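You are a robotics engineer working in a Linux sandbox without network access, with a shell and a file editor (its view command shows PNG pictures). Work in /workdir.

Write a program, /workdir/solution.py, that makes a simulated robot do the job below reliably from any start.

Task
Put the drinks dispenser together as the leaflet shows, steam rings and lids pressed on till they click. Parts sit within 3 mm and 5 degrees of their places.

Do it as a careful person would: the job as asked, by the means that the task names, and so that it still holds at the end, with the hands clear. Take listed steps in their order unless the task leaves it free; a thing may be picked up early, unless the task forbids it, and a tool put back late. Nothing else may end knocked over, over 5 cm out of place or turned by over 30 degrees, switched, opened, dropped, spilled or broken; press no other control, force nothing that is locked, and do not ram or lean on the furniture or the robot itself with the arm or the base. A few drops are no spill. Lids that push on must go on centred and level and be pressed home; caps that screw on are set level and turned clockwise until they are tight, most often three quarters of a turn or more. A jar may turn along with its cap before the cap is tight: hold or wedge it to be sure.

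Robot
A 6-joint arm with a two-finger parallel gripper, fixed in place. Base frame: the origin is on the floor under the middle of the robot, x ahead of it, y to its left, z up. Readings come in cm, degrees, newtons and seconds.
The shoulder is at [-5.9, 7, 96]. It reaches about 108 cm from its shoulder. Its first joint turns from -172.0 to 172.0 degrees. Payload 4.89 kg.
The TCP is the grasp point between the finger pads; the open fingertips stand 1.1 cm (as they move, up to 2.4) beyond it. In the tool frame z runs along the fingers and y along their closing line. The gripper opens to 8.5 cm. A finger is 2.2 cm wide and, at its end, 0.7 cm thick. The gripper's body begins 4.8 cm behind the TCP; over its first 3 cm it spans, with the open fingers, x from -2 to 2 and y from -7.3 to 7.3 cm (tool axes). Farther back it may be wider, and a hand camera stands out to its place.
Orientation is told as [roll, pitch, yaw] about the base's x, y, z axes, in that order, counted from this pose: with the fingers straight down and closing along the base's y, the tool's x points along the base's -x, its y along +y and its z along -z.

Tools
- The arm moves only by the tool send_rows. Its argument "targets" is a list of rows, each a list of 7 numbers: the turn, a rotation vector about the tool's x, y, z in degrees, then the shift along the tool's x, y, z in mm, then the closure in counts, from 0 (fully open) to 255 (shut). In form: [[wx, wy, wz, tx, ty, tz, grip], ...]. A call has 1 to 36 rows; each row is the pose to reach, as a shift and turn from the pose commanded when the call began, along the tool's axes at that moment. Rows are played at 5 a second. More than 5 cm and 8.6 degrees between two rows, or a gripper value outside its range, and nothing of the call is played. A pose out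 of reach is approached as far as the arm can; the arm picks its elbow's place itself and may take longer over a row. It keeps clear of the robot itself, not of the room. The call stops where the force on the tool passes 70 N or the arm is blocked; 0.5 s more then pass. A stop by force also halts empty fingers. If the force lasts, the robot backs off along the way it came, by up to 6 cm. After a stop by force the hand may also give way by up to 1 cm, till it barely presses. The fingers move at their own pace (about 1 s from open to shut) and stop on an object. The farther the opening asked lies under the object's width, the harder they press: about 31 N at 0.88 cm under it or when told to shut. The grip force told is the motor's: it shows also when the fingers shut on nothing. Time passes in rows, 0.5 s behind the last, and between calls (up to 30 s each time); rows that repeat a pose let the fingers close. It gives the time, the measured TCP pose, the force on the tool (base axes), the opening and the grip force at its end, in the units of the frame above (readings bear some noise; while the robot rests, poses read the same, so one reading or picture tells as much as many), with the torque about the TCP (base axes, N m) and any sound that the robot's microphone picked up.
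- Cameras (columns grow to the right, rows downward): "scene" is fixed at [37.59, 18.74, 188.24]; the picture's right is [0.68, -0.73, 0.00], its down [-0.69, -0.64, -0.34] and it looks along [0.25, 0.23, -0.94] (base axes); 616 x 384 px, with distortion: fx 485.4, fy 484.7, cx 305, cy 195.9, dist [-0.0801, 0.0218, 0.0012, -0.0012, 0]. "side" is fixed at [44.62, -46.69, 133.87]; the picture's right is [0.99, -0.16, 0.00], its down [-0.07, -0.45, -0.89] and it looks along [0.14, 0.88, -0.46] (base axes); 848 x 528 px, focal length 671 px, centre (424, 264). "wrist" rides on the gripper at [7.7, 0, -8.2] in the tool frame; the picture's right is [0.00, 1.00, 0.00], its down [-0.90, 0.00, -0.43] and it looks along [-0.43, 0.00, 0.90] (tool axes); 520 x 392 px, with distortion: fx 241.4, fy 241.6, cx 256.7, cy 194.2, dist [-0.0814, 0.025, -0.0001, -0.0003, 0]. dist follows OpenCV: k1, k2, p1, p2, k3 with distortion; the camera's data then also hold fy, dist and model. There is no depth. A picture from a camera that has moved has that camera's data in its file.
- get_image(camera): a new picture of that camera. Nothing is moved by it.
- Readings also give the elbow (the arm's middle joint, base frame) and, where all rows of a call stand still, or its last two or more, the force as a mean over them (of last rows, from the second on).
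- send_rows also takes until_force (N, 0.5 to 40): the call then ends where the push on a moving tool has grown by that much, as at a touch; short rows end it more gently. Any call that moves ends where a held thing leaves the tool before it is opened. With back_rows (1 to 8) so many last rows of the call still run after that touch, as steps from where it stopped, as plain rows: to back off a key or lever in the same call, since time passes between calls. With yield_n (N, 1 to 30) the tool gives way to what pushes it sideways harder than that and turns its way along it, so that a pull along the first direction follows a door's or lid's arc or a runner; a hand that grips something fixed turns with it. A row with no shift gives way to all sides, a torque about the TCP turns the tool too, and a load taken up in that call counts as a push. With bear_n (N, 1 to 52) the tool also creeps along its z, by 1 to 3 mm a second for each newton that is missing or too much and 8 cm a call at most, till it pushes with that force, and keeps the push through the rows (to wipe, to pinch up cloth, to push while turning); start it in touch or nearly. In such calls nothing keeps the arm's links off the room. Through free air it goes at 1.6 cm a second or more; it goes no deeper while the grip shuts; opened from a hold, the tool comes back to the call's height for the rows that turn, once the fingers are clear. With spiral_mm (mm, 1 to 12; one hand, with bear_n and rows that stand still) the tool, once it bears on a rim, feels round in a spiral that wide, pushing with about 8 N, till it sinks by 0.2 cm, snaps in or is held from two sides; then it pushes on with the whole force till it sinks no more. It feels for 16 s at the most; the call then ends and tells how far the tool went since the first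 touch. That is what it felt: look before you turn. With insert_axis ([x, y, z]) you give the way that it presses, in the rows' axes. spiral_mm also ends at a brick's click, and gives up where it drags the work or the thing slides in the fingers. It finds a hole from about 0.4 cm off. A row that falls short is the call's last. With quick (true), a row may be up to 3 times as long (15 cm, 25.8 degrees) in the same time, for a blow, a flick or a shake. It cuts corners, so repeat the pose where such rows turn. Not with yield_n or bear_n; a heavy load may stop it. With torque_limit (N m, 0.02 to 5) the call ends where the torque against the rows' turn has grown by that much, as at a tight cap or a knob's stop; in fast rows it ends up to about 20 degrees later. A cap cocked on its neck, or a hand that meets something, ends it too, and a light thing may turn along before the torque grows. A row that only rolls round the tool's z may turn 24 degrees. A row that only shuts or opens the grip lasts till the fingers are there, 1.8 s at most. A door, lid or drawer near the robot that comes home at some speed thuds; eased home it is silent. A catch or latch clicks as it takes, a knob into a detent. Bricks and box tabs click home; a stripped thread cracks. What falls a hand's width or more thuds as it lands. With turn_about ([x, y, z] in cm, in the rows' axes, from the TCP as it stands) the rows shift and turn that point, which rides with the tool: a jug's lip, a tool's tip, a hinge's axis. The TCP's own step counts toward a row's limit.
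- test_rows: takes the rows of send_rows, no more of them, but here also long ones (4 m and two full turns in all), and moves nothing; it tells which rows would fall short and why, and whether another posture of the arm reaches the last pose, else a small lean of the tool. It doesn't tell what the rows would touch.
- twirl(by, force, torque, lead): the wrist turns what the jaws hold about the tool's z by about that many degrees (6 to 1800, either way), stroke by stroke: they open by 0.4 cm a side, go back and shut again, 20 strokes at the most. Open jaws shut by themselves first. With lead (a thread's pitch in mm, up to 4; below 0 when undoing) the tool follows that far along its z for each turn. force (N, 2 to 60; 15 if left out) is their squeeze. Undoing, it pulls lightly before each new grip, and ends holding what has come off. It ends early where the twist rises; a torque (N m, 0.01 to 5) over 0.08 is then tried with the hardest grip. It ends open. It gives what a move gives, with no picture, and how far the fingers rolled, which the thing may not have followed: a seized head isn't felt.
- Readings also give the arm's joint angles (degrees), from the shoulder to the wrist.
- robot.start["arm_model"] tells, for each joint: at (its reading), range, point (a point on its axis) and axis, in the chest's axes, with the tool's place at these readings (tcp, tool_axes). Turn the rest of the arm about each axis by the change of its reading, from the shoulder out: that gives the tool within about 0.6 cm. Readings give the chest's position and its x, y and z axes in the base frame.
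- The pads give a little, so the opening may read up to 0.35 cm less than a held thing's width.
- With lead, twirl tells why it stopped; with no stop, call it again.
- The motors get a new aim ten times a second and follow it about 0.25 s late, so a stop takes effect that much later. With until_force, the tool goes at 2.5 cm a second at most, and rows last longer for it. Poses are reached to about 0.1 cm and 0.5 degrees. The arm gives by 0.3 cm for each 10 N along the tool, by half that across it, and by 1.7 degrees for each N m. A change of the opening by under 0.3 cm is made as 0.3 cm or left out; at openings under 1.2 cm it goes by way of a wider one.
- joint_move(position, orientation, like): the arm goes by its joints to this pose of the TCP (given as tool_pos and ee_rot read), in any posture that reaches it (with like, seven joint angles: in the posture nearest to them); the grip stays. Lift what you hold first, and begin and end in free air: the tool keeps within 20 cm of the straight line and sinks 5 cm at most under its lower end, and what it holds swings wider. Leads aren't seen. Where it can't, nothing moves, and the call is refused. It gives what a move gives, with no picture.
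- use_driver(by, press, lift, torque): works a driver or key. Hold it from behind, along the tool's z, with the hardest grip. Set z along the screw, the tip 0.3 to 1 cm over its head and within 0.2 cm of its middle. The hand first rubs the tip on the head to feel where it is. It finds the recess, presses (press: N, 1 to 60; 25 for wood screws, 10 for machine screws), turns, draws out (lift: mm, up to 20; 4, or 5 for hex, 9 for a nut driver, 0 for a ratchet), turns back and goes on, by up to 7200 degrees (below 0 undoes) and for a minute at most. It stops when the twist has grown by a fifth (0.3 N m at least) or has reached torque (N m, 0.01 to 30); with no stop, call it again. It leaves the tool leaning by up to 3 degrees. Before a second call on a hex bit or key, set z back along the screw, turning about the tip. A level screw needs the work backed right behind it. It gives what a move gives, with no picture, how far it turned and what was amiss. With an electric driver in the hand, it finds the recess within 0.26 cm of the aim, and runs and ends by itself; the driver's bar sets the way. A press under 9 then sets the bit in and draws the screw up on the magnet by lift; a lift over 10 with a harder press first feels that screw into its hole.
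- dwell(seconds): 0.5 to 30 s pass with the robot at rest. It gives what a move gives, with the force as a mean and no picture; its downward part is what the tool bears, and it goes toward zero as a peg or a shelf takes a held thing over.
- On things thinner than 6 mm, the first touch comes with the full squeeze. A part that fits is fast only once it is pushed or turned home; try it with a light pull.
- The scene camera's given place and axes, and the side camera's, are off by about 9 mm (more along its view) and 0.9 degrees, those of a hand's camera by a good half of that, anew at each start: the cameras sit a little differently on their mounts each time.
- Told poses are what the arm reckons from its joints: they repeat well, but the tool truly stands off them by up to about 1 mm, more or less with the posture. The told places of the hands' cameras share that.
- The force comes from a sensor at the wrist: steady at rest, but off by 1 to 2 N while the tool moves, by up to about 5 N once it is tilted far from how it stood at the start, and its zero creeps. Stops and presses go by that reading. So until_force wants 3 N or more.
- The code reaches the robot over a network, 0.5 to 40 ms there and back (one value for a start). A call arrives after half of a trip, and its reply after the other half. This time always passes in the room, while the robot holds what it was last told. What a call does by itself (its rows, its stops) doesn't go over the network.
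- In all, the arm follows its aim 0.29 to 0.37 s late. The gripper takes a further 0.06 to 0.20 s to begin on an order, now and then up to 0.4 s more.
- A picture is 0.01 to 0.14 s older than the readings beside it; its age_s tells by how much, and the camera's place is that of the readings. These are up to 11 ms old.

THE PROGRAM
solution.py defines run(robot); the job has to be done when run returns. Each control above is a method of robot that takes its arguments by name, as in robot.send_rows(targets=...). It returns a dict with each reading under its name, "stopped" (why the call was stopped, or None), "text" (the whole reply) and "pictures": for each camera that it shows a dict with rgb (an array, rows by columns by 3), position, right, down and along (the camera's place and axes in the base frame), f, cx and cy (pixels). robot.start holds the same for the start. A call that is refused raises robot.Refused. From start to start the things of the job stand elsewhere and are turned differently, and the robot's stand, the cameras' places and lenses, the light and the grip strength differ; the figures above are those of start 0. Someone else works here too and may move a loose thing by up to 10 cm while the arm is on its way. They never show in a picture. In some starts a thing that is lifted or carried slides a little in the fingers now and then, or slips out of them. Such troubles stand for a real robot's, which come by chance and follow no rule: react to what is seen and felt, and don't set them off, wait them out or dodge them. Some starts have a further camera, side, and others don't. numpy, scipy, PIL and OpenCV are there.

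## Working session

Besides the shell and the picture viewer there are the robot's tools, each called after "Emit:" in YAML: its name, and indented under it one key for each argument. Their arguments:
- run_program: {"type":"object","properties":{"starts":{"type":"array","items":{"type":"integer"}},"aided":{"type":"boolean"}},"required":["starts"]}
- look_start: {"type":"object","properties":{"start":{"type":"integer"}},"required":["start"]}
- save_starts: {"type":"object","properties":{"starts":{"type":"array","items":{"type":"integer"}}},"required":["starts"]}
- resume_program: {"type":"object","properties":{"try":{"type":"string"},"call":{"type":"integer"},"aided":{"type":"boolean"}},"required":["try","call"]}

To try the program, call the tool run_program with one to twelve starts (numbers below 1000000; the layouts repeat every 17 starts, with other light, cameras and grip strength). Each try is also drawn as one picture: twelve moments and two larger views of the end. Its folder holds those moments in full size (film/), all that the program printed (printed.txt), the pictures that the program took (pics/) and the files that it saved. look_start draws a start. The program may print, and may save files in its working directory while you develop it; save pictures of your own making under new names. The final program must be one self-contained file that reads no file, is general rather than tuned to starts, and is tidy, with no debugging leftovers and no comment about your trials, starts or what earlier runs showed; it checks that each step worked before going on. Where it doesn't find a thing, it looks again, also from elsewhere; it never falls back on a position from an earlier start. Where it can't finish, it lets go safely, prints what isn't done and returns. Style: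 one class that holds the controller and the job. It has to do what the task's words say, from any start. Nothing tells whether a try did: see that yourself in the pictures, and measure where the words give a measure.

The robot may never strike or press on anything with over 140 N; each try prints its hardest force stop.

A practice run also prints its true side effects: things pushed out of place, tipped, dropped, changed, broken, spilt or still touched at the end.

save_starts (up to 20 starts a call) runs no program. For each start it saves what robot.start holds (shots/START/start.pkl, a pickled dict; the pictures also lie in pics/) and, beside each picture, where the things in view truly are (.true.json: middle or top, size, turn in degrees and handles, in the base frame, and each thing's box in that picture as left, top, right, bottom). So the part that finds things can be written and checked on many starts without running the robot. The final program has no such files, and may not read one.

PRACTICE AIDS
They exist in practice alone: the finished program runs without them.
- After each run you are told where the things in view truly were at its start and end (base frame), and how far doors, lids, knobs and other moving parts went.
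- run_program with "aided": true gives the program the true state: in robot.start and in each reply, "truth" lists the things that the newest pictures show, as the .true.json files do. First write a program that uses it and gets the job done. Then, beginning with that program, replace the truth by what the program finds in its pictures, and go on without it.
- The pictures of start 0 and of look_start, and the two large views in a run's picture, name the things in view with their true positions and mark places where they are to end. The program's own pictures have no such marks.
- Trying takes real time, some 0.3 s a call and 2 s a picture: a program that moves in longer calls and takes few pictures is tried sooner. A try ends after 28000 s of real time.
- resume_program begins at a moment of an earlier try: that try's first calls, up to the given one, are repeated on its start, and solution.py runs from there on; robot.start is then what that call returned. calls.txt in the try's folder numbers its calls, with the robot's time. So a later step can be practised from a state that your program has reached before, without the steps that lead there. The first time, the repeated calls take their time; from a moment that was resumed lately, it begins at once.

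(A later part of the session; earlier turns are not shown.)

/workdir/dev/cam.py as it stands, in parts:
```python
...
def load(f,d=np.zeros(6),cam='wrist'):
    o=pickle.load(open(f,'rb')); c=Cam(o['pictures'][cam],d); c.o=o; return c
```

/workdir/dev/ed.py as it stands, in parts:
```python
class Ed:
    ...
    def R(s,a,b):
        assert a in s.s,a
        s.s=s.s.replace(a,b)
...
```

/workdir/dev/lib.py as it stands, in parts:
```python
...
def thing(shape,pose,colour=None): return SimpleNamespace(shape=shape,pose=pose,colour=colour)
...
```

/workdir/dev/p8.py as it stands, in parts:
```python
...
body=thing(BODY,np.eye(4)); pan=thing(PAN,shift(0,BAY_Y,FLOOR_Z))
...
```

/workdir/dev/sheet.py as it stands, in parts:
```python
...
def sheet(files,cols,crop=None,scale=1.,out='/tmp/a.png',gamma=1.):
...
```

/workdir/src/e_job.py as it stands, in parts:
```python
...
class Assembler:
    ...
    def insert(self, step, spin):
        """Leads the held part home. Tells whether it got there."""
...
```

```bash
cd /workdir && cat src/c_vision.py
```

```text
# ---------------------------------------------------------------- pictures

COLOURS = ("table", "board", "grey", "white", "paper", "blue", "red", "orange", "brown", "green")
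FLAVOURS = ("orange", "brown", "green")
WOOD = np.array([1, 0.84, 0.47])


def hues(light):
    hue, saturation, value = cv2.split(cv2.cvtColor(light.astype(np.float32), cv2.COLOR_RGB2HSV))
    return (hue + 40) % 360 - 40, saturation, value, saturation * value


def white_balance(views):
    """Gains that bring the table's wood to a fixed colour."""
    light = np.concatenate([view.light[view.clear][::7] for view in views])[None]
    hue, saturation, value, _ = hues(light)
    wood = (hue > 34) & (hue < 75) & (saturation > 0.35) & (value > 0.08)
    unclipped = light[wood & (value < 0.95)]
    return WOOD / np.median(unclipped / unclipped[:, :1], 0) / np.median(value[wood])


def excess_blur(views):
    """How much wider than one pixel the strongest edges are."""
    ratios = []
    for view in views:
        grey = view.light.mean(2)
        fine, coarse = (norm(np.dstack(np.gradient(image))) for image in (grey, cv2.GaussianBlur(grey, (0, 0), 1.5)))
        strong = view.clear & (coarse > np.quantile(coarse[view.clear], 0.99))
        ratios.append((fine[strong] / coarse[strong]).mean())
    return np.sqrt(np.clip(1.5 ** 2 / max(np.median(ratios) ** 2 - 1, 0.1) - 1, 0.02, 2))


def sharpen(view, blur):
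    blurred = view.light
    for _ in range(5):
        view.light = view.light + cv2.GaussianBlur(blurred - cv2.GaussianBlur(view.light, (0, 0), blur), (0, 0), 0.6 * blur)


def classify(view, gains):
    """Marks each pixel with one bit for each colour that it may have."""
    hue, saturation, value, chroma = hues(cv2.GaussianBlur(view.light, (0, 0), 0.5) * gains)

    def tinted(low, high, least):
        return (hue > low) & (hue <= high) & (saturation > least)

    grey, vivid = saturation < 0.36, (chroma > 0.44) | ((saturation > 0.955) & (chroma > 0.08))
    masks = (tinted(37, 65, 0.3), tinted(24, 37, 0.3) & ~vivid | tinted(28, 37, 0.3), grey, grey & (value > 0.1),
             (saturation < 0.25) & (value > 0.3), tinted(200, 245, 0.42), tinted(-15, 7, 0.7) & (chroma > 0.03),
             tinted(7, 26, 0.4) & vivid, tinted(4, 21, 0.2) & ~vivid, tinted(85, 175, 0.25))
    view.colours = sum(mask.astype(np.uint16) << bit for bit, mask in enumerate(masks))


def has_colour(view, pixels, *names):
    return pick(view.colours, pixels) & sum(1 << COLOURS.index(name) for name in names) > 0


def project(view, points):
    """Pixels of points in the base frame; those outside the lens's field go far off the picture."""
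    local = (points - view.pose[:3, 3]) @ view.pose[:3, :3]
    depth = np.maximum(local[..., 2], 1e-3)
    x, y = local[..., 0] / depth, local[..., 1] / depth
    square = x * x + y * y
    k1, k2, p1, p2 = view.distortion[:4]
    gain = 1 + square * (k1 + square * k2)
    bent = np.stack([x * gain + 2 * p1 * x * y + p2 * (square + 2 * x * x),
                     y * gain + 2 * p2 * x * y + p1 * (square + 2 * y * y)], -1)
    return np.where((square < 2.6)[..., None], bent * view.focal + view.centre, -1000)


def make_view(picture, opening, correction):
    """A wrist picture with its lens, its corrected pose and the mask of what the hand leaves clear."""
    axes = Rotation.from_matrix(np.transpose([picture[k] for k in ("right", "down", "along")])).as_matrix()
    rgb = np.asarray(picture["rgb"], np.float32)
    view = SimpleNamespace(light=cv2.GaussianBlur((rgb / 255) ** 2.2, (0, 0), 0.5),
                           focal=np.array([picture["f"], picture.get("fy", picture["f"])]),
                           centre=np.array([picture["cx"], picture["cy"]]), distortion=picture.get("dist", [0] * 4),
                           told=frame(axes, picture["position"]), pose=CAMERA_MOUNT @ correction)
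    clear = np.zeros(rgb.shape[:2], np.uint8)
    clear[4:-4, 4:-4] = 1
    balls = hand_balls(opening)
    depths = (balls[:, :3] - view.pose[:3, 3]) @ view.pose[:3, 2]
    for pixel, size in zip(project(view, balls[:, :3]), view.focal[0] * (balls[:, 3] + 0.15) / np.maximum(depths, 1)):
        cv2.circle(clear, tuple(pixel.astype(int).tolist()), int(size), 0, -1)
    view.clear, view.pose = clear > 0, view.told @ correction
    return view


def pick(image, pixels):
    column, row = np.moveaxis(np.clip(np.rint(pixels), 0, np.array(image.shape[1::-1]) - 1).astype(int), -1, 0)
    return image[row, column]


def hidden(view, points, things, slack=0.1):
    """Which points are covered by the things."""
    eye = view.pose[:3, 3]
    rays = points - eye
    rays = rays * (1 - slack / norm(rays))[:, None]
    covered = np.zeros(len(points), bool)
    for thing in things:
        axes = thing.pose[:3, :3]
        covered |= blocks(thing.shape, (eye - thing.pose[:3, 3]) @ axes, rays @ axes)
    return covered


def outline(shape, eye):
    """The shape's edges and the limbs of its round faces as seen from the eye, in its own frame."""
    found = [shape.edges]
    for (r0, z0), (r1, z1) in zip(shape.profile, shape.profile[1:]):
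        if z1 > z0:
            cosine = (r0 + (r1 - r0) / (z1 - z0) * (eye[2] - z0)) / max(norm(eye[:2]), 1e-6)
            for side in SIDES if abs(cosine) < 1 else ():
                out = bearing(np.degrees(np.arctan2(eye[1], eye[0]) + side * np.arccos(cosine)))
                found.append(along_line(r0 * out + z0 * Z, r1 * out + z1 * Z, 0.7 * shape.step))
    return np.concatenate(found)


def match_edges(view, thing, others, reach):
    """Looks for the thing's visible edges within reach (pixels) of where its pose puts them.

    Gives the edges' points, their normals in the picture, the offsets to the steps found and their strengths.
    """
    edges = outline(thing.shape, moved(inverse(thing.pose), view.pose[None, :3, 3])[0])
    points, ways = moved(thing.pose, edges[:, 0]), edges[:, 1] @ thing.pose[:3, :3].T
    pixels = project(view, points)
    seen = pick(view.clear, pixels) & (abs((ways * unit(points - view.pose[:3, 3])).sum(1)) < 0.97)
    seen[seen] = ~hidden(view, points[seen], [thing] + others)
    points, ways, pixels = points[seen], ways[seen], pixels[seen]
    if not len(points):
        return points, pixels, np.zeros(0), np.zeros(0)
    tangents = unit(project(view, points + 0.02 * ways) - pixels)
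    normals = tangents[:, ::-1] * (1, -1)
    offsets = np.arange(-reach - 1, reach + 1.1, 0.5)
    strips = (pixels[:, None] + normals[:, None] * offsets[:, None]).astype(np.float32)
    light = sum(cv2.remap(view.light, strips + np.float32(s * tangents[:, None]), None, cv2.INTER_CUBIC)
                for s in (-1, 0, 1)) / 3
    steps = norm(light[:, 2:] - light[:, :-2])
    before, here, after = steps[:, :-2], steps[:, 1:-1], steps[:, 2:]
    contrast = here / (norm(light[:, 2:-2]) + 0.01) ** 0.7 * (here >= before) * (here > after)
    offsets = offsets[2:-2]
    best = np.arange(len(points)), (np.sqrt(contrast) * np.exp(-(offsets / reach) ** 2)).argmax(1)
    fine = 0.25 * (before[best] - after[best]) / np.minimum(before[best] - 2 * here[best] + after[best], -1e-9)
    return points, normals, (offsets[best[1]] + fine) * (contrast[best] > 0), np.clip(contrast[best] / 0.12 - 0.2, 0, 1)


def edge_equations(view, thing, others, reach):
    """Linear equations for a small move of the thing (about its middle, base axes) and of the camera (its own axes).

    Each row is six terms for the thing, six for the camera, the offset in pixels and the edge's weight.
    """
    points, normals, offsets, weights = match_edges(view, thing, others, reach)
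    local = (points - view.pose[:3, 3]) @ view.pose[:3, :3]
    slope = view.focal[0] / local[:, 2:] * np.column_stack([normals, -(normals * local[:, :2]).sum(1) / local[:, 2]])
    pull = slope @ view.pose[:3, :3].T
    return np.column_stack([pull, np.cross(points - middle(thing), pull), -slope, -np.cross(local, slope), offsets, weights])


def solve(terms, offsets, weights, reach, stiffness, drift):
    """The robust least-squares step, with a spring that pulls back the drift so far."""
    step = np.zeros(terms.shape[1])
    for _ in range(5):
        trust = 0.3 * weights / (1 + ((terms @ step - offsets) / (0.3 * reach)) ** 2) / reach
        step = np.linalg.solve(terms.T @ (terms * trust[:, None]) + stiffness, terms.T @ (trust * offsets) - stiffness @ drift)
    return step


def middle(thing):
    return thing.pose[:3, :3] @ thing.shape.middle + thing.pose[:3, 3]


def put(thing, pose):
    return SimpleNamespace(**{**vars(thing), "pose": pose})


def nudged(thing, step):
    return put(thing, shift(middle(thing)) @ twist(step) @ shift(-middle(thing)) @ thing.pose)


def springs(spread, axes=np.eye(3)):
    """The stiffness for these spreads (cm, then degrees) along and about the axes."""
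    both = np.kron(np.eye(2), axes)
    return both @ np.diag(np.concatenate([spread[:3], np.radians(spread[3:])]) ** -2.0) @ both.T


def in_front(view, thing, others):
    """Those of the others that may cover the thing in this view."""
    rays = np.array([middle(t) for t in [thing] + others]) - view.pose[:3, 3]
    sizes = np.degrees(np.arcsin(np.minimum(np.array([t.shape.radius + 0.5 for t in [thing] + others]) / norm(rays), 1)))
    return [t for t, near in zip(others, angle_between(rays[1:], rays[0]) < sizes[0] + sizes[1:]) if near]


def fit(thing, views, others, stiffness, reaches=(5, 3, 2, 1.5, 1.5)):
    """The thing, moved until its edges lie on those in the pictures."""
    covers = [in_front(view, thing, others) for view in views]
    drift = np.zeros(6)
    for reach in reaches:
        rows = np.concatenate([edge_equations(view, thing, cover, reach) for view, cover in zip(views, covers)])
        step = solve(rows[:, :6], rows[:, 12], rows[:, 13], reach, stiffness, drift)
        thing, drift = nudged(thing, step), drift + step
    return thing


def calibrate(body, views, correction):
    """Fits the body and the camera's place on the hand together. Gives both, and corrects the views."""
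    stiffness = np.diag(np.concatenate([np.diag(springs((5, 5, 5, 0.02, 0.02, 20))), np.diag(springs((1, 1, 1, 1, 1, 1)))]))
    for reach in (14, 14, 10, 10, 7, 7, 5, 4, 3, 2, 1.5, 1.5):
        rows = np.concatenate([edge_equations(view, body, [], reach) for view in views])
        step = solve(rows[:, :12], rows[:, 12], rows[:, 13], reach, stiffness, np.concatenate([np.zeros(6), untwist(correction)]))
        body, correction = nudged(body, step[:6]), correction @ twist(step[6:])
        for view in views:
            view.pose = view.told @ correction
    return body, correction


def sightings(view, points, colour, things):
    """Which points are in sight and show the colour, and which are in sight."""
    pixels = project(view, points)
    seen = pick(view.clear, pixels)
    seen[seen] = ~hidden(view, points[seen], things)
    return seen & has_colour(view, pixels, *colour.split()), seen


def judge(thing, views, others, reach=1.5):
    """Notes how well the pictures bear the thing out: its match (0 to 1) and the weight of its evidence."""
    good = edges = coloured = spots = 0
    skin = moved(thing.pose, thing.shape.skin)
    for view in views:
        cover = in_front(view, thing, others)
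        _, _, offsets, weights = match_edges(view, thing, cover, reach)
        good, edges = good + (weights * np.exp(-(offsets / (0.6 * reach)) ** 2)).sum(), edges + len(weights)
        yes, seen = sightings(view, skin, thing.colour, [thing] + cover)
        coloured, spots = coloured + yes.sum(), spots + seen.sum()
    thing.match = good / (edges + 10) * min(1, 0.35 + coloured / (spots + 3))
    thing.evidence = (thing.match - 0.25) * edges ** 0.5
    return thing


def better(expected, other):
    """The thing as expected, unless the other matches clearly better."""
    return other if other.match > expected.match + 0.08 else expected


# ---------------------------------------------------------------- finding things

SURE, LIKELY = 0.52, 0.3


def inset(table, points):
    """How far points lie inside the table's edge."""
    return -(points[..., :2] @ table.sides[:, :2].T + table.sides[:, 2]).max(-1)


def support(table, points):
    """The height of the table or board under each point."""
    level = np.full(points.shape[:-1], table.level)
    for board in table.boards:
        level += (abs(moved(inverse(board.pose), points)[..., :2]) < BOARD.bounds[1, :2]).all(-1)
    return level


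def testimony(view, points, colour, things, table):
    """The weights for and against the colour at each point. Grey says little in front of what is grey itself."""
    yes, seen = sightings(view, points, colour, things)
    against, weights = seen & ~yes, yes.astype(float)
    if table and colour in ("grey", "white"):
        eye = view.pose[:3, 3]
        ground = eye + (points[yes] - eye) * ((eye[2] - table.level) / np.maximum(eye[2] - points[yes, 2:], 1))
        weights[yes] = np.where((inset(table, ground) < 0.5) | hidden(view, ground, things), 0.1, 1)
    return weights, against


def votes(views, points, colour, things, table=None):
    """For each point, the share of the views with a sight of it that show the colour there."""
    yes, no = np.sum([testimony(view, points.reshape(-1, 3), colour, things, table) for view in views], 0)
    return (yes / (yes + no + 0.5)).reshape(points.shape[:-1])


def sheet_of(low, high, height, step):
    """A level lattice with two index axes."""
    points = lattice((*low, height), (*high, height), step)
    return points.reshape(len(np.unique(points[:, 0])), -1, 3)


def find_body(views, low, high):
    """The body, found by the row of coloured patches on its dark top."""
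    grid = np.stack([sheet_of(low[:2], high[:2], z, 1.2) for z in np.arange(low[2], high[2], 1.5)])
    green = ndimage.gaussian_filter(votes(views, grid, "green", []), 0.7)
    peaks = (green == ndimage.maximum_filter(green, 3)) & (green > 0.1)
    patches = np.array([(x, SEAT_Y, TOP_Z) for x in LANES])
    dark = np.concatenate([lattice((-11.7, y, z), (11.7, y, z), 3.9) for y, z in
                           ((7.2, TOP_Z), (0.5, TOP_Z), (-3, SHELF_Z), (-7, SHELF_Z))])
    found = []
    for place in grid[peaks][np.argsort(-green[peaks])[:12]]:
        poses = np.concatenate([shift(place) @ turn(Z, np.arange(0, 360, 3)) @ shift(-patch) for patch in patches])
        merit = (votes(views, moved(poses, patches), " ".join(FLAVOURS), []).mean(1)
                 * votes(views, moved(poses, dark), "grey", []).mean(1) ** 3)
        found.append((merit.max(), poses[merit.argmax()]))
    bodies = []
    for _, pose in sorted(found, key=lambda f: -f[0])[:3]:
        for body in (pose, pose @ shift(patches[1]) @ turn(Z, 180) @ shift(-patches[1])):
            body = SimpleNamespace(shape=BODY, colour="grey", pose=body)
            body = fit(body, views, [], springs((3, 3, 3, 0.02, 0.02, 10)), (12, 9, 7, 5, 4, 3))
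            bodies.append(judge(body, views, [], 4))
    return max(bodies, key=lambda body: body.match, default=None)


def find_table(views, body):
    """The convex polygon round all the wood that lies at the level of the body's foot."""
    grid = sheet_of(body.pose[:2, 3] - 90, body.pose[:2, 3] + 90, body.pose[2, 3], 0.8)
    wood = ndimage.binary_opening(votes(views, grid, "table board", [body]) > 0.7)
    labels, _ = ndimage.label(ndimage.binary_dilation(wood, iterations=3))
    points = grid[wood & (np.bincount(labels[wood], minlength=labels.max() + 1) > 400)[labels]][:, :2]
    return SimpleNamespace(level=body.pose[2, 3], sides=ConvexHull(points).equations, low=points.min(0), high=points.max(0),
                           boards=[])


def find_boards(views, things, table):
    """The two rectangles of darker wood on the table."""
    grid, around = sheet_of(table.low, table.high, table.level + 1, 0.5), sheet_of((-23, -23), (23, 23), 0, 0.5)
    darker = np.float32(votes(views, grid, "board", things) - votes(views, grid, "table", things))
    turns, boards = turn(Z, np.arange(0, 180, 2)), []
    masks = [(abs(moved(inverse(turned), around)[..., :2]) < BOARD.bounds[1, :2]).all(-1) for turned in turns]
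    sums = np.array([cv2.filter2D(darker, -1, np.float32(mask / mask.sum()), borderType=cv2.BORDER_CONSTANT) for mask in masks])
    while len(boards) < 2 and sums.max() > 0.25:
        yaw, *cell = np.unravel_index(sums.argmax(), sums.shape)
        place = grid[tuple(cell)]
        board = SimpleNamespace(shape=BOARD, colour="board", pose=shift(place - Z) @ turns[yaw])
        boards.append(fit(board, views, things, springs((0.3, 0.3, 0.005, 0.03, 0.03, 1)), (4, 3, 2, 1.5)))
        sums[:, norm(grid - place) < 27] = 0
    return boards


def best_views(views, place, things, count):
    """The nearest views with a free sight of the place."""
    around = place + lattice((-2, -2, 0), (2, 2, 0), 1)
    worth = [sightings(view, around, "grey", things)[1].mean() / norm(view.pose[:3, 3] - place) for view in views]
    return [views[i] for i in np.argsort(worth)[::-1][:count] if worth[i] > 0]


def blobs(shape, colour, views, things, table, grid):
    """Places on the grid where a thing of this colour and size may be, the likeliest first."""
    inside = (inset(table, grid) > 0) & (norm(grid[..., :2]) < 112 + shape.radius / 2)
    share = np.zeros(inside.shape)
    for thing in things:
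        if thing.shape is LEAFLET:
            inside[inside] = distance(LEAFLET, moved(inverse(thing.pose), grid[inside])) > 2.5
    share[inside] = votes(views, grid[inside], colour, things, table)
    size = np.ptp(shape.bounds, axis=0)[:2].min() / norm(grid[0, 1] - grid[0, 0])
    share = ndimage.gaussian_filter(share, 0.22 * size)
    peaks = (share == ndimage.maximum_filter(share, int(0.7 * size))) & (share > 0.15)
    return grid[peaks][np.argsort(-share[peaks])]


def coverage(shape, poses, moves, screens):
    """For each pose and move, how much of the colour the shape's outline covers on the screens, less the rest."""
    merit = np.zeros((len(poses), len(moves)))
    centre = poses[0, :3, :3] @ shape.middle + poses[0, :3, 3]
    for screen in screens:
        def cast(points):
            local = (points - screen.eye) @ screen.axes.T
            return local[..., :2] / local[..., 2:] * screen.scale

        half = int(1.2 * shape.radius / screen.step) + 2
        pieces = [np.int32(8 * (cast(moved(poses, piece)) - cast(centre) + half)) for piece in shape.pieces]
        for i in range(len(poses)):
            mask = np.zeros((2 * half + 1,) * 2, np.float32)
            for piece in pieces:
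                cv2.fillConvexPoly(mask, cv2.convexHull(piece[i]), 1, shift=3)
            sums = cv2.matchTemplate(screen.weights, mask, cv2.TM_CCORR)
            merit[i] += pick(sums, cast(centre + moves) + len(sums) // 2)
    return merit


def stances(shape, colour, views, things, table, place, level):
    """The poses near the place whose outlines cover the colour best: upright first, then the likeliest others."""
    step, play = 0.7 * shape.step, 0.5 * shape.radius + 0.8
    half = int((1.2 * shape.radius + 1.6 * play) / step) + 4
    screens = []
    for view in views:
        eye, ahead = view.pose[:3, 3], unit(place - view.pose[:3, 3])
        right = unit(np.cross(view.pose[:3, 1], ahead))
        axes = np.array([right, np.cross(ahead, right), ahead])
        rays = place - eye + step * lattice((-half, -half), (half, half), 1)[:, ::-1] @ axes[:2]
        yes, no = testimony(view, eye + rays * (eye[2] - place[2]) / np.maximum(-rays[:, 2:], 1), colour, things, table)
        screens.append(SimpleNamespace(eye=eye, axes=axes, step=step, scale=norm(place - eye) / step,
                                       weights=np.float32(yes - 0.8 * no).reshape(2 * half + 1, -1)))

    def best(tip):
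        centre = np.array([*place[:2], level - moved(tip, shape.rim - shape.middle)[:, 2].min()])
        for yaws, span, gap in ((np.arange(0, 360, 15), play, 1.5 * step), (np.arange(-10, 11, 2), 4 * step, step)):
            turned = turn(Z, yaws) @ tip
            moves = lattice((-span, -span, 0), (span, span, 0), gap)
            merit = coverage(shape, shift(centre) @ turned @ shift(-shape.middle), moves, screens)
            yaw, move = np.unravel_index(merit.argmax(), merit.shape)
            tip, centre = turned[yaw], centre + moves[move]
        return merit.max(), shift(centre) @ tip @ shift(-shape.middle)

    yield best(shape.tips[0])
    yield from sorted(map(best, shape.tips[1:]), key=lambda found: -found[0])[:3]


def tilt(thing):
    return angle_between(thing.pose[:3, 2], Z)


def aligned(pose, axis, towards):
    """The pose, turned about its origin by the least that brings an axis (base frame) to a new direction."""
    return frame(turn(unit(np.cross(axis, towards)), angle_between(axis, towards))[:3, :3] @ pose[:3, :3], pose[:3, 3])


def lowest(thing):
    return moved(thing.pose, thing.shape.rim)[:, 2].min()


def settle(thing, views, others, table):
    """Prefers the thing at rest on the table or a board, where the pictures allow that."""
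    shape, up = thing.shape, thing.pose[2, :3]
    rests = np.array(shape.rests)[:, 2, :3]
    if shape.round:
        rests = np.column_stack([norm(rests[:, :2])[:, None] * unit(up[:2]), rests[:, 2]])
    rest = rests[np.argmax(rests @ up)]
    thing = judge(thing, views, others)
    thing.flat = False
    flat = put(thing, aligned(thing.pose @ shift(shape.middle), thing.pose[:3, :3] @ rest, Z) @ shift(-shape.middle))
    drop = support(table, middle(flat)[None])[0] - lowest(flat)
    if angle_between(rest, up) > 14 or abs(drop) > 0.7:
        return thing
    flat = fit(put(flat, shift(drop * Z) @ flat.pose), views, others, springs((1, 1, 0.005, 0.03, 0.03, 10)), (3, 2, 1.5, 1.5))
    flat = judge(flat, views, others)
    flat.flat = True
    flat.evidence *= 1.5 if shape is PAN else 1.3 if rest[2] > 0.99 else 1.15
    return max(flat, thing, key=lambda t: t.evidence)


def overlap(thing, others, margin=0.0):
    """How deep the thing, grown by the margin, reaches into the others."""
    skin = moved(thing.pose, thing.shape.skin)
    return max([0] + [margin + 1.5 * (t.shape is LEAFLET) - distance(t.shape, moved(inverse(t.pose), skin)).min() for t in others
                      if norm(middle(t) - middle(thing)) < t.shape.radius + thing.shape.radius + margin])


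def recognise(shape, colour, views, things, table, place, level):
    """The thing that best explains the pictures near the place."""
    views = best_views(views, place, things, 6 if shape.radius < 12 else 12)
    best = SimpleNamespace(shape=shape, colour=colour, pose=shift(place - shape.middle), match=0, evidence=-99, flat=False,
                           step=None)
    near = [t for t in things if any(in_front(view, best, [t]) for view in views)]
    reaches = [max(1, 1.6 * shape.step) * r for r in (4, 3)] + [3, 2, 2, 1.5]
    for merit, pose in stances(shape, colour, views, near, table, place, level) if views else ():
        for change in shape.alike if merit > 0 else ():
            thing = fit(put(best, pose @ change), views, near, springs((1, 1, 0.6, 8, 8, 20)), reaches)
            best = max(best, settle(thing, views, near, table), key=lambda t: t.evidence)
        if best.match > SURE + 0.08:
            break
    return best


def search(shape, colour, views, things, table, low, high, count, level=None):
    """Up to so many such things between two corners, the best first: on the table and its boards, or at a level."""
    grid, height = sheet_of(low, high, 0, 1.5 * shape.step), moved(shape.tips[0], shape.middle[None])[0, 2]
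    grid[..., 2] = height + (support(table, grid) if level is None else level)
    found = []
    for place in blobs(shape, colour, views, things, table, grid)[:count + 6]:
        sure = [t for t in found if t.match > SURE]
        if len(sure) >= count:
            break
        if all(norm(middle(t) - place) > 0.7 * shape.radius for t in sure):
            found.append(recognise(shape, colour, views, things + sure, table, place, place[2] - height))
    kept = []
    for thing in sorted(found, key=lambda t: -t.evidence):
        apart = all(norm(middle(t) - middle(thing)) > 0.9 * shape.radius for t in kept)
        if thing.match > LIKELY and apart and overlap(thing, things) < 0.5:
            kept.append(thing)
    return kept[:count]


def find_holders(views, boards, things):
    """The three holders for the nozzles, on whichever end of a board shows them."""
    rows = [[SimpleNamespace(shape=HOLDER, colour="table board", pose=board.pose @ turn(Z, yaw) @ shift(place))
             for place in HOLDER_PLACES] for board in boards for yaw in (0, 180)]
    for row in rows:
        for i, holder in enumerate(row):
            near = best_views(views, middle(holder), things, 5) or views[:1]
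            row[i] = judge(fit(holder, near, things, springs((0.3, 0.3, 0.02, 0.1, 0.1, 1)), (3, 2, 1.5)), near, things)
    best = max(rows, key=lambda row: sum(holder.match for holder in row), default=[])
    return best if sum(holder.match for holder in best) > 1.1 else []
```

```bash
cd /workdir && cat src/d_planning.py; python - <<'E'
import pickle, numpy as np, sys
sys.path.insert(0,'/workdir')
for i in (8,11,14,15):
    d=pickle.load(open(f'runs/021_start14/state{i}.pkl','rb')) if False else None
E
```

```text
# ---------------------------------------------------------------- the leaflet's steps

def lane_steps(shape, colours, y, z, depth, drop=0.0, press=False):
    """Three steps that lower a part into each lane: it enters this deep, and may be let drop the last bit."""
    return [Step(shape, colour, frame(place=[(x, y, z + depth + 2.5), (x, y, z + depth + 0.35), (x, y, z + drop)]),
                 shift(x, y, z), press) for x, colour in zip(LANES, colours)]


def leaflet_steps(flavours):
    """The steps in order. A way and a home are poses of the part in the body's frame."""
    bay = shift(0, BAY_Y, FLOOR_Z)
    return ([Step(PAN, "grey", bay @ frame(place=[(0, -7, 2.2), (0, -1, 1.4), (0, -1, 0.05), (0, 0.1, 0.05)]), bay, False),
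             Step(GRID, "grey", bay @ frame(place=[(0, -9.5, 2.6), (0, -3, 2.3), (0, -3, 1.4)]), bay @ shift(0, 0, 0.9), False)]
            + lane_steps(NOZZLE, ["red"] * 3, HOLE_Y, SHELF_Z - 2.2, 2.2, drop=0.6)
            + lane_steps(FUNNEL, ["white"] * 3, HOLE_Y, SHELF_Z, 1.0)
            + lane_steps(RING, ["blue"] * 3, HOLE_Y, SHELF_Z + 2.8, 0.6, press=True)
            + lane_steps(CANISTER, flavours, SEAT_Y, TOP_Z, 0.8)
            + lane_steps(STIRRER, ["white"] * 3, SEAT_Y, TOP_Z + 0.3, 6.3, drop=0.5)
            + lane_steps(LID, flavours, SEAT_Y, TOP_Z + 6, 0.6, press=True))


Step = namedtuple("Step", "shape colour way home press")
STAGES = {PAN.name: shift(0, SEAT_Y, RAIL_Z) @ turn(Z, (0, 180)), GRID.name: frame(place=[(7.5 * s, -6, SHELF_Z) for s in SIDES])}
BASES = {GRID.name: PAN, FUNNEL.name: NOZZLE, RING.name: FUNNEL, STIRRER.name: CANISTER, LID.name: CANISTER}


# ---------------------------------------------------------------- grips

PICK_PLAY, RELEASE_PLAY = 1.1, 0.7
BACK_OFF = 6.0
ROOMY = 2.5
ANY_TILT, SOME_TILT = range(-135, 136, 15), (0, 10, -10, 20, -20, 32, -32, 45, -45)


def give_grips(shape, spins, *kinds):
    """Notes the shape's grips: tool poses in its frame, by kind and by the spins that leave the shape the same.

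    A kind is a width, frames whose y is the closing line, heights of the pads' lowest corner in those frames,
    tilts about the closing line, and a cost.
    """
    grips = []
    for width, seats, lows, tilts, cost in kinds:
        balls = hand_balls(width + 0.2)
        for seat, low, lean in product(seats, lows, tilts):
            aside, a = 0.55 * np.clip(lean / 35, -1, 1), np.radians(lean)
            height = low + 0.45 * max(np.cos(a), 0) + (1.1 - abs(aside)) * abs(np.sin(a))
            pose = seat @ shift(height * Z) @ turn(Y, lean) @ frame(FINGERS_DOWN) @ shift(aside, 0, 0.45 - fingertip(width))
            swept = moved(pose @ frame(place=np.outer((0, -1, -2, -4), Z)), balls[:, :3])
            if (distance(shape, swept.reshape(-1, 3)).reshape(4, -1) - balls[:, 3]).min() > 0.03:
                grips.append((pose, width, cost + 0.5 * lows.index(low) + abs(lean) / 90))
    poses, shape.widths, shape.costs = map(np.array, zip(*grips))
    shape.spins = turn(Z, np.arange(spins) * 360 / spins)
    shape.grips = shape.spins @ poses[:, None]


def seats(headings, *places):
    return [shift(x, y, 0) @ turn(Z, yaw) for x, y in places or [(0, 0)] for yaw in headings]


def by_its_ends(length):
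    return length, [shift(x, 0, length / 2) @ turn(X, 90) for x in (0, 0.5, -0.5)], (-0.45, -0.15), (0,), 2


give_grips(BODY, 1, (6.36, seats((90, 270), (0, SEAT_Y - 1.5)), (TOP_Z + 0.1,), SOME_TILT[:7], 0))
give_grips(PAN, 1, (3.5, seats((90, 270), (0, -5.9), (0, -5.0)), (0.2,), SOME_TILT, 0))
give_grips(GRID, 2, (5.6, seats([0], (6.8, 0), (7.8, 0)), (-0.55,), (52, 57, 62), 0),
           (5.6, seats([0], (0, 0), (3, 0), (-3, 0)), (0.2,), SOME_TILT, 0.5))
give_grips(NOZZLE, 24, (2.8, seats([0]), (2.3, 1.9, 1.2), ANY_TILT, 0), (1.7, seats([0]), (0.3, -0.4, -1), ANY_TILT, 1),
           by_its_ends(3.2))
give_grips(FUNNEL, 24, (5.2, seats([0]), (2.0, 2.4), ANY_TILT, 0), (3.6, seats([0]), (-0.3, -1), ANY_TILT, 1), by_its_ends(3.4))
give_grips(RING, 24, (5.2, seats([0]), (0.65, 0.3), ANY_TILT, 0), by_its_ends(1.4))
give_grips(CANISTER, 1, (5.4, seats((90, 270), (0, 0), (0, 2), (0, -2)), (5.0, 3.0), ANY_TILT, 0),
           (7.2, seats((0, 180)), (5.0, 3.0), ANY_TILT, 0.3))
give_grips(STIRRER, 24, (1.4, seats([0]), (4.2, 4.6, 3.4), ANY_TILT, 0), (3.8, seats([0]), (0.1,), ANY_TILT, 1.5))
give_grips(LID, 2, (1.0, seats([90]), (1.55,), SOME_TILT, 0), (3.5, seats([0]), (1.55,), SOME_TILT, 0.3),
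           (5.4, seats([90]), (0.65,), ANY_TILT, 0.6), (7.2, seats([0]), (0.65,), ANY_TILT, 0.9))

# The parted fingertips' leading corners on the grid's front slat, and their lower edges on top of a ring or lid.
GRID_PUSH = SimpleNamespace(widths=np.full(4, 7.0), grips=np.array(
    [[shift(0, -2.8, 1.0) @ turn(X, lean) @ turn(Z, 90 * side) @ frame(FINGERS_DOWN) @ shift(1.1 * side, 0, -fingertip(7))
      for side in SIDES] for lean in (12, 20, 30, 40)]))
CAP_PUSH = SimpleNamespace(widths=np.full(len(SOME_TILT), 3.8), grips=np.array(
    [shift(0, 0, 1.37) @ turn(Z, np.arange(0, 360, 15)) @ turn(Y, lean) @ frame(FINGERS_DOWN)
     @ shift(1.1 * np.sign(lean), 0, -fingertip(3.8)) for lean in SOME_TILT]))


# ---------------------------------------------------------------- free space

def without(things, *left_out):
    return [thing for thing in things if not any(thing is other for other in left_out)]


def free_space(room, points, radii, things):
    """For each set of balls, its least gap from the table and the things; what is roomy isn't measured closely."""
    gap = points[..., 2] - radii - room.table.level
    radii = np.broadcast_to(radii, gap.shape)
    low, high = points.reshape(-1, 3).min(0, initial=np.inf), points.reshape(-1, 3).max(0, initial=-np.inf)
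    for thing in things:
        centre, reach = middle(thing), thing.shape.radius + ROOMY
        if gap.size and norm(centre - centre.clip(low, high)) < reach + radii.max():
            near = norm(points - centre) < reach + radii
            local, size = moved(inverse(thing.pose), points[near]), radii[near]
            found = box_distance(thing.shape.bounds[None], local)[:, 0] - size
            close = found < ROOMY
            found[close] = distance(thing.shape, local[close]) - size[close]
            gap[near] = np.minimum(gap[near], found)
    return gap.min(-1, initial=ROOMY)


def clearance(room, poses, opening, things, load=()):
    """For each tool pose, the least gap that hand, arm and load (points in the tool frame) leave."""
    balls = np.concatenate([hand_balls(opening), np.pad(np.reshape(load, (-1, 3)), ((0, 0), (0, 1)))])
    _, *joints = arm_frames(posture(poses, room.shoulder), room.shoulder)
    links = [a + share * (b - a) for a, b, count in zip(joints, joints[1:], (8, 3, 3)) for share in np.linspace(0, 1, count)]
    return np.minimum(free_space(room, moved(poses, balls[:, :3]), balls[:, 3], things),
                      free_space(room, np.stack(links, 1), 5.5, things))


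def awkwardness(room, poses):
    """A cost for each tool pose: infinite out of reach, and rising with lean, stretch and roll."""
    q, lean = posture(poses, room.shoulder), angle_between(poses[..., :3, 2], -Z)
    cost = ((lean / 35) ** 2 + np.interp(stretch(q), (76, 80, FULL_STRETCH), (0, 1, 4))
            + np.interp(np.degrees(abs(q[..., 5])), (138, 160, 170), (0, 0.8, 5)))
    return np.where(reachable(q) & (lean < 66), cost, np.inf)


def backing(pose):
    """The hand's poses as it draws back from a grip."""
    return np.stack([pose @ shift(0, 0, -back) for back in (0, 1, 2.5, BACK_OFF)])


def rising(pose):
    """The way straight down to a pose."""
    return frame(place=np.outer((4, 2, 0.8, 0), Z)) @ pose


def grip_costs(room, shape, way, play, fixed, loose):
    """The cost of each grip for leading a thing along a way of poses, with the hand coming or going at the last.

    Fixed things in the way rule a grip out. Loose ones make it dear, as they have to be put aside first.
    """
    held = line(*way, step=1.5)[:, None, None] @ shape.grips
    free = backing(held[-1])
    cost = np.max([awkwardness(room, poses) for poses in (held[0], held[-1], free[-1])], 0)
    for things, price in ((fixed, np.inf), (loose, 20)):
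        gap = np.full(cost.shape, ROOMY)
        for width in np.unique(shape.widths):
            for poses, opening in [(p, min(width + play, FULL_OPENING)) for p in free] + [(p, width) for p in held[::-1]]:
                left = np.isfinite(cost) & (gap > 0.05) & (shape.widths == width)[:, None]
                if left.any():
                    gap[left] = np.minimum(gap[left], clearance(room, poses[left], opening, things))
        cost = cost + np.where(gap > 0.05, 2 * np.maximum(0.7 - gap, 0) + 0.2 * (ROOMY - gap), price)
    return cost


def in_the_way(room, way, grip, opening, things, shape=None):
    """The things that the hand, or the shape that it leads, would touch along a way."""
    poses = line(*way, step=1.0)
    hand = np.concatenate([poses @ grip, backing(way[-1] @ grip)])
    swept = moved(poses, shape.rim[::3] + 0.5 * Z).reshape(1, -1, 3) if shape else np.zeros((1, 0, 3))
    floor = clearance(room, hand, opening, []).min()
    return [thing for thing in things if clearance(room, hand, opening, [thing]).min() < min(0.05, floor)
            or distance(thing.shape, moved(inverse(thing.pose), swept[0])).min(initial=np.inf) < 0.8]


# ---------------------------------------------------------------- moves

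def parking_places(room, shape, things, rests):
    """Poses at rest on free places that are easy to reach. The long parts go on the empty body."""
    if shape.name in STAGES:
        return [room.body.pose @ place for place in STAGES[shape.name] for _ in rests]
    spots = lattice((*room.table.low, 0), (*room.table.high, 0), 2)
    spots = spots[(inset(room.table, spots) > 6) & (norm(spots[:, :2] - room.shoulder[:2]) < 95)]
    spots[:, 2] = support(room.table, spots)
    gap = inset(room.table, spots) - 2
    if any(thing.shape in (PAN, GRID) for thing in room.loose):
        gap = np.minimum(gap, box_distance(block(22, (-20, 0), 9)[None], moved(inverse(room.body.pose), spots))[:, 0] + 3)
    for thing in things:
        above = moved(inverse(thing.pose), spots + np.multiply.outer((0.5, 8, 16, 24), Z)[:, None])
        if thing.shape is BOARD:
            gap = np.minimum(gap, abs((abs(above[0, :, :2]) - BOARD.bounds[1, :2]).max(1)) + 1.5)
        else:
            gap = np.minimum(gap, box_distance(thing.shape.bounds[None], above)[..., 0].min(0) - 2 * (thing is room.body))
    merit = np.minimum(gap, 8) - 0.25 * np.maximum(abs(norm(spots[:, :2] - room.shoulder[:2]) - 66) - 10, 0)
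    merit[gap < 4.5] = -np.inf
    places, upright = [], [thing for thing in things if thing.shape is not BOARD]
    for _ in range(3):
        if not np.isfinite(merit.max(initial=-np.inf)):
            break
        spot = spots[merit.argmax()]
        merit[norm(spots - spot) < 10] = -np.inf
        for rest in rests:
            for yaw in [0] if shape.round and abs(rest[2, 2]) > 0.99 else range(0, 360, 45):
                pose = turn(Z, yaw) @ rest @ shift(-shape.middle * (1, shape is not CANISTER, 1))
                pose = shift(spot - moved(pose, shape.rim)[:, 2].min() * Z) @ pose
                rim = moved(pose, shape.rim)
                foot = rim[rim[:, 2] < spot[2] + 1.2]
                if ((support(room.table, spot + 1.2 * (foot - spot)) == spot[2]).all()
                        and overlap(SimpleNamespace(shape=shape, pose=pose), upright, 1.2) == 0):
                    places.append(pose)
    return places


def choose_move(room, part, way=None, barred=()):
    """The next move that brings the part nearer to the end of its way: straight there, or to a parking place.

    Without a way the part is just put aside. Grips near the barred tool poses are shunned.
    """
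    shape, fixed, loose = part.shape, without(room.fixed, part), without(room.loose, part)
    start = grip_costs(room, shape, rising(part.pose), PICK_PLAY, fixed, loose) + shape.costs[:, None]
    for pose in barred:
        apart = untwist((inverse(pose) @ part.pose @ shape.grips).reshape(-1, 4, 4)).reshape(*start.shape, 6)
        start[(norm(apart[..., :3]) < 1.5) & (norm(apart[..., 3:]) < 0.4)] += 4
    ways = [way]
    costs = [np.full(start.shape, np.inf) if way is None else grip_costs(room, shape, way, RELEASE_PLAY, fixed, loose)]
    totals = np.array([(start.min(1) + costs[0].min(1)).min()])
    for rests in (shape.rests[:1], shape.rests[1:]):
        if totals.min() > 9 and np.isfinite(start.min()):
            for place in parking_places(room, shape, fixed + loose, rests):
                ways.append(rising(place))
                costs.append(grip_costs(room, shape, ways[-1], PICK_PLAY, fixed + loose, []))
            best = np.array(costs).min(2)
            hops = (best[:, None] + best + shape.costs).min(2) + 5
            ahead = np.concatenate([[0], hops[1:, 0]])
            totals = (start.min(1) + best).min(1) + (0 if way is None else np.minimum(ahead, (hops + ahead).min(1)))
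            if np.isfinite(totals.min()):
                break
    if not np.isfinite(totals.min()):
        return None
    goal = totals.argmin()
    kind = (start.min(1) + costs[goal].min(1)).argmin()
    rolls = [posture(pose @ shape.grips[kind], room.shoulder)[:, 5] for pose in (part.pose, ways[goal][-1])]
    pairs = start[kind][:, None] + costs[goal][kind] + 0.1 * abs(rolls[0][:, None] - rolls[1])
    if shape is STIRRER and goal == 0:
        pairs += 3 * (np.subtract.outer(np.arange(24), np.arange(24)) % 6 > 0)
    first, last = np.unravel_index(pairs.argmin(), pairs.shape)
    grip, width, spin = shape.grips[kind, first], shape.widths[kind], shape.spins[last] @ inverse(shape.spins[first])
    blockers = (in_the_way(room, rising(part.pose), grip, width + PICK_PLAY, loose)
                + in_the_way(room, ways[goal] @ spin, grip, width + RELEASE_PLAY, loose, shape))
    return SimpleNamespace(grip=grip, width=width, spin=spin, way=ways[goal] @ spin, final=goal == 0, blockers=blockers,
                           cost=totals.min())


def working_cost(room, pose, steps):
    """How hard the hardest of the steps would be with the body at this pose."""
    fixed, worst = without(room.fixed, room.body) + [put(room.body, pose)], 0
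    for step in steps:
        way = pose @ np.concatenate([[shift(0, 0, max(18 - step.way[0, 2, 3], 0)) @ step.way[0]], step.way])
        costs = grip_costs(room, step.shape, way, RELEASE_PLAY, fixed, []).min(1)
        if step.shape is GRID:
            staged = [grip_costs(room, GRID, rising(place), PICK_PLAY, fixed, []).min(1) for place in pose @ STAGES[GRID.name]]
            costs = np.maximum(costs, np.min(staged, 0))
        worst = max(worst, costs.min())
        if worst == np.inf:
            break
    return worst


def body_move(room, steps):
    """A short drag that brings the body to where the arm can work on it, or None if there is no need or no way."""
    body, fixed = room.body, without(room.fixed, room.body)
    hardest = [steps[i] for i in (0, 1, 11, 13)]
    least, move, tried = working_cost(room, body.pose, hardest) - 1, None, 0
    moves = np.array([(*place, yaw) for place in lattice((-27, -27, 0), (27, 27, 0), 3) for yaw in range(-30, 31, 10)])
    poses = frame(place=moves[:, :3]) @ body.pose @ turn(Z, moves[:, 3])
    reach = norm(moved(poses, np.array([(0, -13, 0), (0, 4, 0)]))[..., :2] - room.shoulder[:2])
    foot = along_box(block(12, 8.3, (0.7, 0.7)), 2)[:, 0]
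    for pose in poses[np.argsort(np.maximum(abs(reach - 66) - 10, 0).sum(1) + 0.2 * norm(moves * (1, 1, 1, 0.2)))]:
        if least < 5.5 or tried > (25 if move else 80):
            break
        swept = moved(line(body.pose, pose, step=3), foot)
        gap = np.min([distance(t.shape, moved(inverse(t.pose), swept.reshape(-1, 3))) for t in fixed], 0).reshape(len(swept), -1)
        if gap.min() < min(0.8, gap[0].min() - 0.1) or inset(room.table, swept[-1]).min() < 3:
            continue
        way, cost, tried = np.array([body.pose, pose]), working_cost(room, pose, hardest), tried + 1
        if cost < least:
            costs = np.maximum(*(grip_costs(room, BODY, w, PICK_PLAY, fixed, []) for w in (way, way[::-1]))) + BODY.costs[:, None]
            if np.isfinite(costs.min()):
                least, grip = cost, BODY.grips[costs.argmin(), 0]
                move = SimpleNamespace(grip=grip, width=BODY.widths[0], way=way,
                                       blockers=in_the_way(room, way, grip, FULL_OPENING, room.loose, BODY))
    return move


def route(room, start, end, opening, things, load=()):
    """The legs of a free way between two tool poses, as low as it may be, or None."""
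    best, best_margin = None, -np.inf
    cruise = room.table.level + 12 if norm(end[:2, 3] - start[:2, 3]) > 6 else -np.inf
    for (leave, come), draw_in, rise in product(((0, 0), (5, 0), (0, 5), (5, 5)), (0, 14, -2), (0, 4, 8, 13, 18, 24, 31, 39)):
        poses = np.array([start, start @ shift(0, 0, -leave), end @ shift(0, 0, -come), end])
        ends = posture(poses, room.shoulder)
        vias, heights = ends[1:3].copy(), poses[1:3, 2, 3]
        vias[:, 2] += np.maximum(max(heights.min(), cruise) + rise - heights, 0)
        limit = np.sqrt(np.maximum(stretch(ends[[0, 3]]).clip(79 - min(draw_in, 0)) ** 2 - vias[:, 2] ** 2, 0))
        vias[:, 1] = np.minimum(np.maximum(vias[:, 1] - draw_in, np.minimum(vias[:, 1], 30)), limit)
        stops = np.concatenate([ends[:2], vias, ends[2:]])
        if stretch(stops[1:]).max() > max(FULL_STRETCH + 0.2, stretch(stops[0]) + 0.01):
            continue
        legs = [arm_frames(np.linspace(a, b, 100), room.shoulder)[0] for a, b in zip(stops, stops[1:]) if norm(a - b) > 1e-6]
        if not legs:
            return []
        path = np.concatenate(legs)
        travel = np.concatenate([[0], np.cumsum(np.dot((1, 0.15), gaps(path)))])
        kept = np.searchsorted(travel, np.linspace(0, travel[-1], int(travel[-1] / 1.2) + 2)).clip(0, len(path) - 1)
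        gap, travel = clearance(room, path[kept], opening, things, load), travel[kept]
        needed = np.minimum(gap[0] + 0.15 * travel, gap[-1] + 0.15 * (travel[-1] - travel)).clip(None, ROOMY) - 0.3
        margin = (gap - needed).min()
        if margin >= 0:
            return legs
        if margin > best_margin and gap.min() > min(0.6, gap[0], gap[-1]) - 0.08:
            best, best_margin = legs, margin
    return best


def viewpoints(room, start, place, away, count, things):
    """Free tool poses that look at the place from sides as different as may be, in a handy order."""
    azimuth, elevation = np.array(list(product(range(0, 360, 20), (82, 68, 54, 42)))).T
    level, up = bearing(azimuth), np.radians(elevation)[:, None]
    rays = np.cos(up) * level + np.sin(up) * Z
    ahead = -np.cos(up - 0.2) * level - np.sin(up - 0.2) * Z
    right = np.cross(Z, -level)
    poses = frame(np.stack([right, np.cross(ahead, right), ahead], -1), place + away * rays) @ inverse(CAMERA_MOUNT)
    cost = 0.3 * awkwardness(room, poses)
    cost[clearance(room, poses, FULL_OPENING, things) < 2] = np.inf
    around = place + lattice((-1.5, -1.5, 0), (1.5, 1.5, 0), 1.5)
    tall = [thing for thing in things if thing.shape in (BODY, LEAFLET, CANISTER) and norm(middle(thing) - place) > 3]
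    for i in np.flatnonzero(np.isfinite(cost)):
        cost[i] += 4 * hidden(SimpleNamespace(pose=poses[i] @ CAMERA_MOUNT), around, tall).mean()
    rolls, roll, chosen = posture(poses, room.shoulder)[:, 5], posture(start, room.shoulder)[5], []
    apart = np.full(len(poses), 90.0)
    while len(chosen) < count and np.isfinite(cost.min()):
        chosen.append(np.argmin(cost + np.maximum(45 - apart, 0) / 12 + abs(rolls - roll) / count))
        cost[chosen[-1]], apart = np.inf, np.minimum(apart, angle_between(rays, rays[chosen[-1]]))
    chosen.sort(key=lambda i: rolls[i])
    return poses[chosen[::-1] if chosen and abs(rolls[chosen[-1]] - roll) < abs(rolls[chosen[0]] - roll) else chosen]
```

```bash
cd /workdir/dev && cat sheet.py && cat ed.py && python - <<'E'
from ed import Ed
with Ed('src/e_job.py') as e:
    e.R("""        for thing in [self.room.body] + self.seated:
            thing.pose = change @ thing.pose
""","""        self.room.body.pose = pose
        for part in self.seated:
            part.pose = change @ part.pose
""")
from sheet import sheet
import cv2,glob
d='/workdir/runs/021_start14/dbg/'
sheet([cv2.imread(glob.glob(d+f'{n:03}*')[0]) for n in (1,6,11,13,22,23)],3)
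E
```

```text
import sys,cv2,numpy as np,os
def sheet(files,cols,crop=None,scale=1.,out='/tmp/a.png',gamma=1.):
    s=[]
    for f in files:
        i=cv2.imread(f) if isinstance(f,str) else f
        if crop: i=i[crop[1]:crop[3],crop[0]:crop[2]]
        i=cv2.resize(i,None,fx=scale,fy=scale,interpolation=cv2.INTER_CUBIC if scale>1 else cv2.INTER_AREA)
        if gamma!=1: i=(255*(i/255.)**gamma).astype(np.uint8)
        if isinstance(f,str): cv2.putText(i,os.path.basename(f)[:-4],(3,14),0,.5,(0,255,255),1)
        s.append(i)
    H=max(i.shape[0] for i in s);W=max(i.shape[1] for i in s)
    s=[cv2.copyMakeBorder(i,0,H-i.shape[0],0,W-i.shape[1],cv2.BORDER_CONSTANT) for i in s]
    while len(s)%cols: s.append(s[0]*0)
    cv2.imwrite(out,np.vstack([np.hstack(s[i:i+cols]) for i in range(0,len(s),cols)]))
class Ed:
    def __init__(s,p): s.p='/workdir/'+p; s.s=open(s.p).read()
    def __enter__(s): return s
    def __exit__(s,t,*a):
        if t is None: open(s.p,'w').write(s.s)
    def R(s,a,b):
        assert a in s.s,a
        s.s=s.s.replace(a,b)
    def B(s,a,b,new):
        i=s.s.index(a); j=s.s.index(b,i+1); s.s=s.s[:i]+new+s.s[j:]
```

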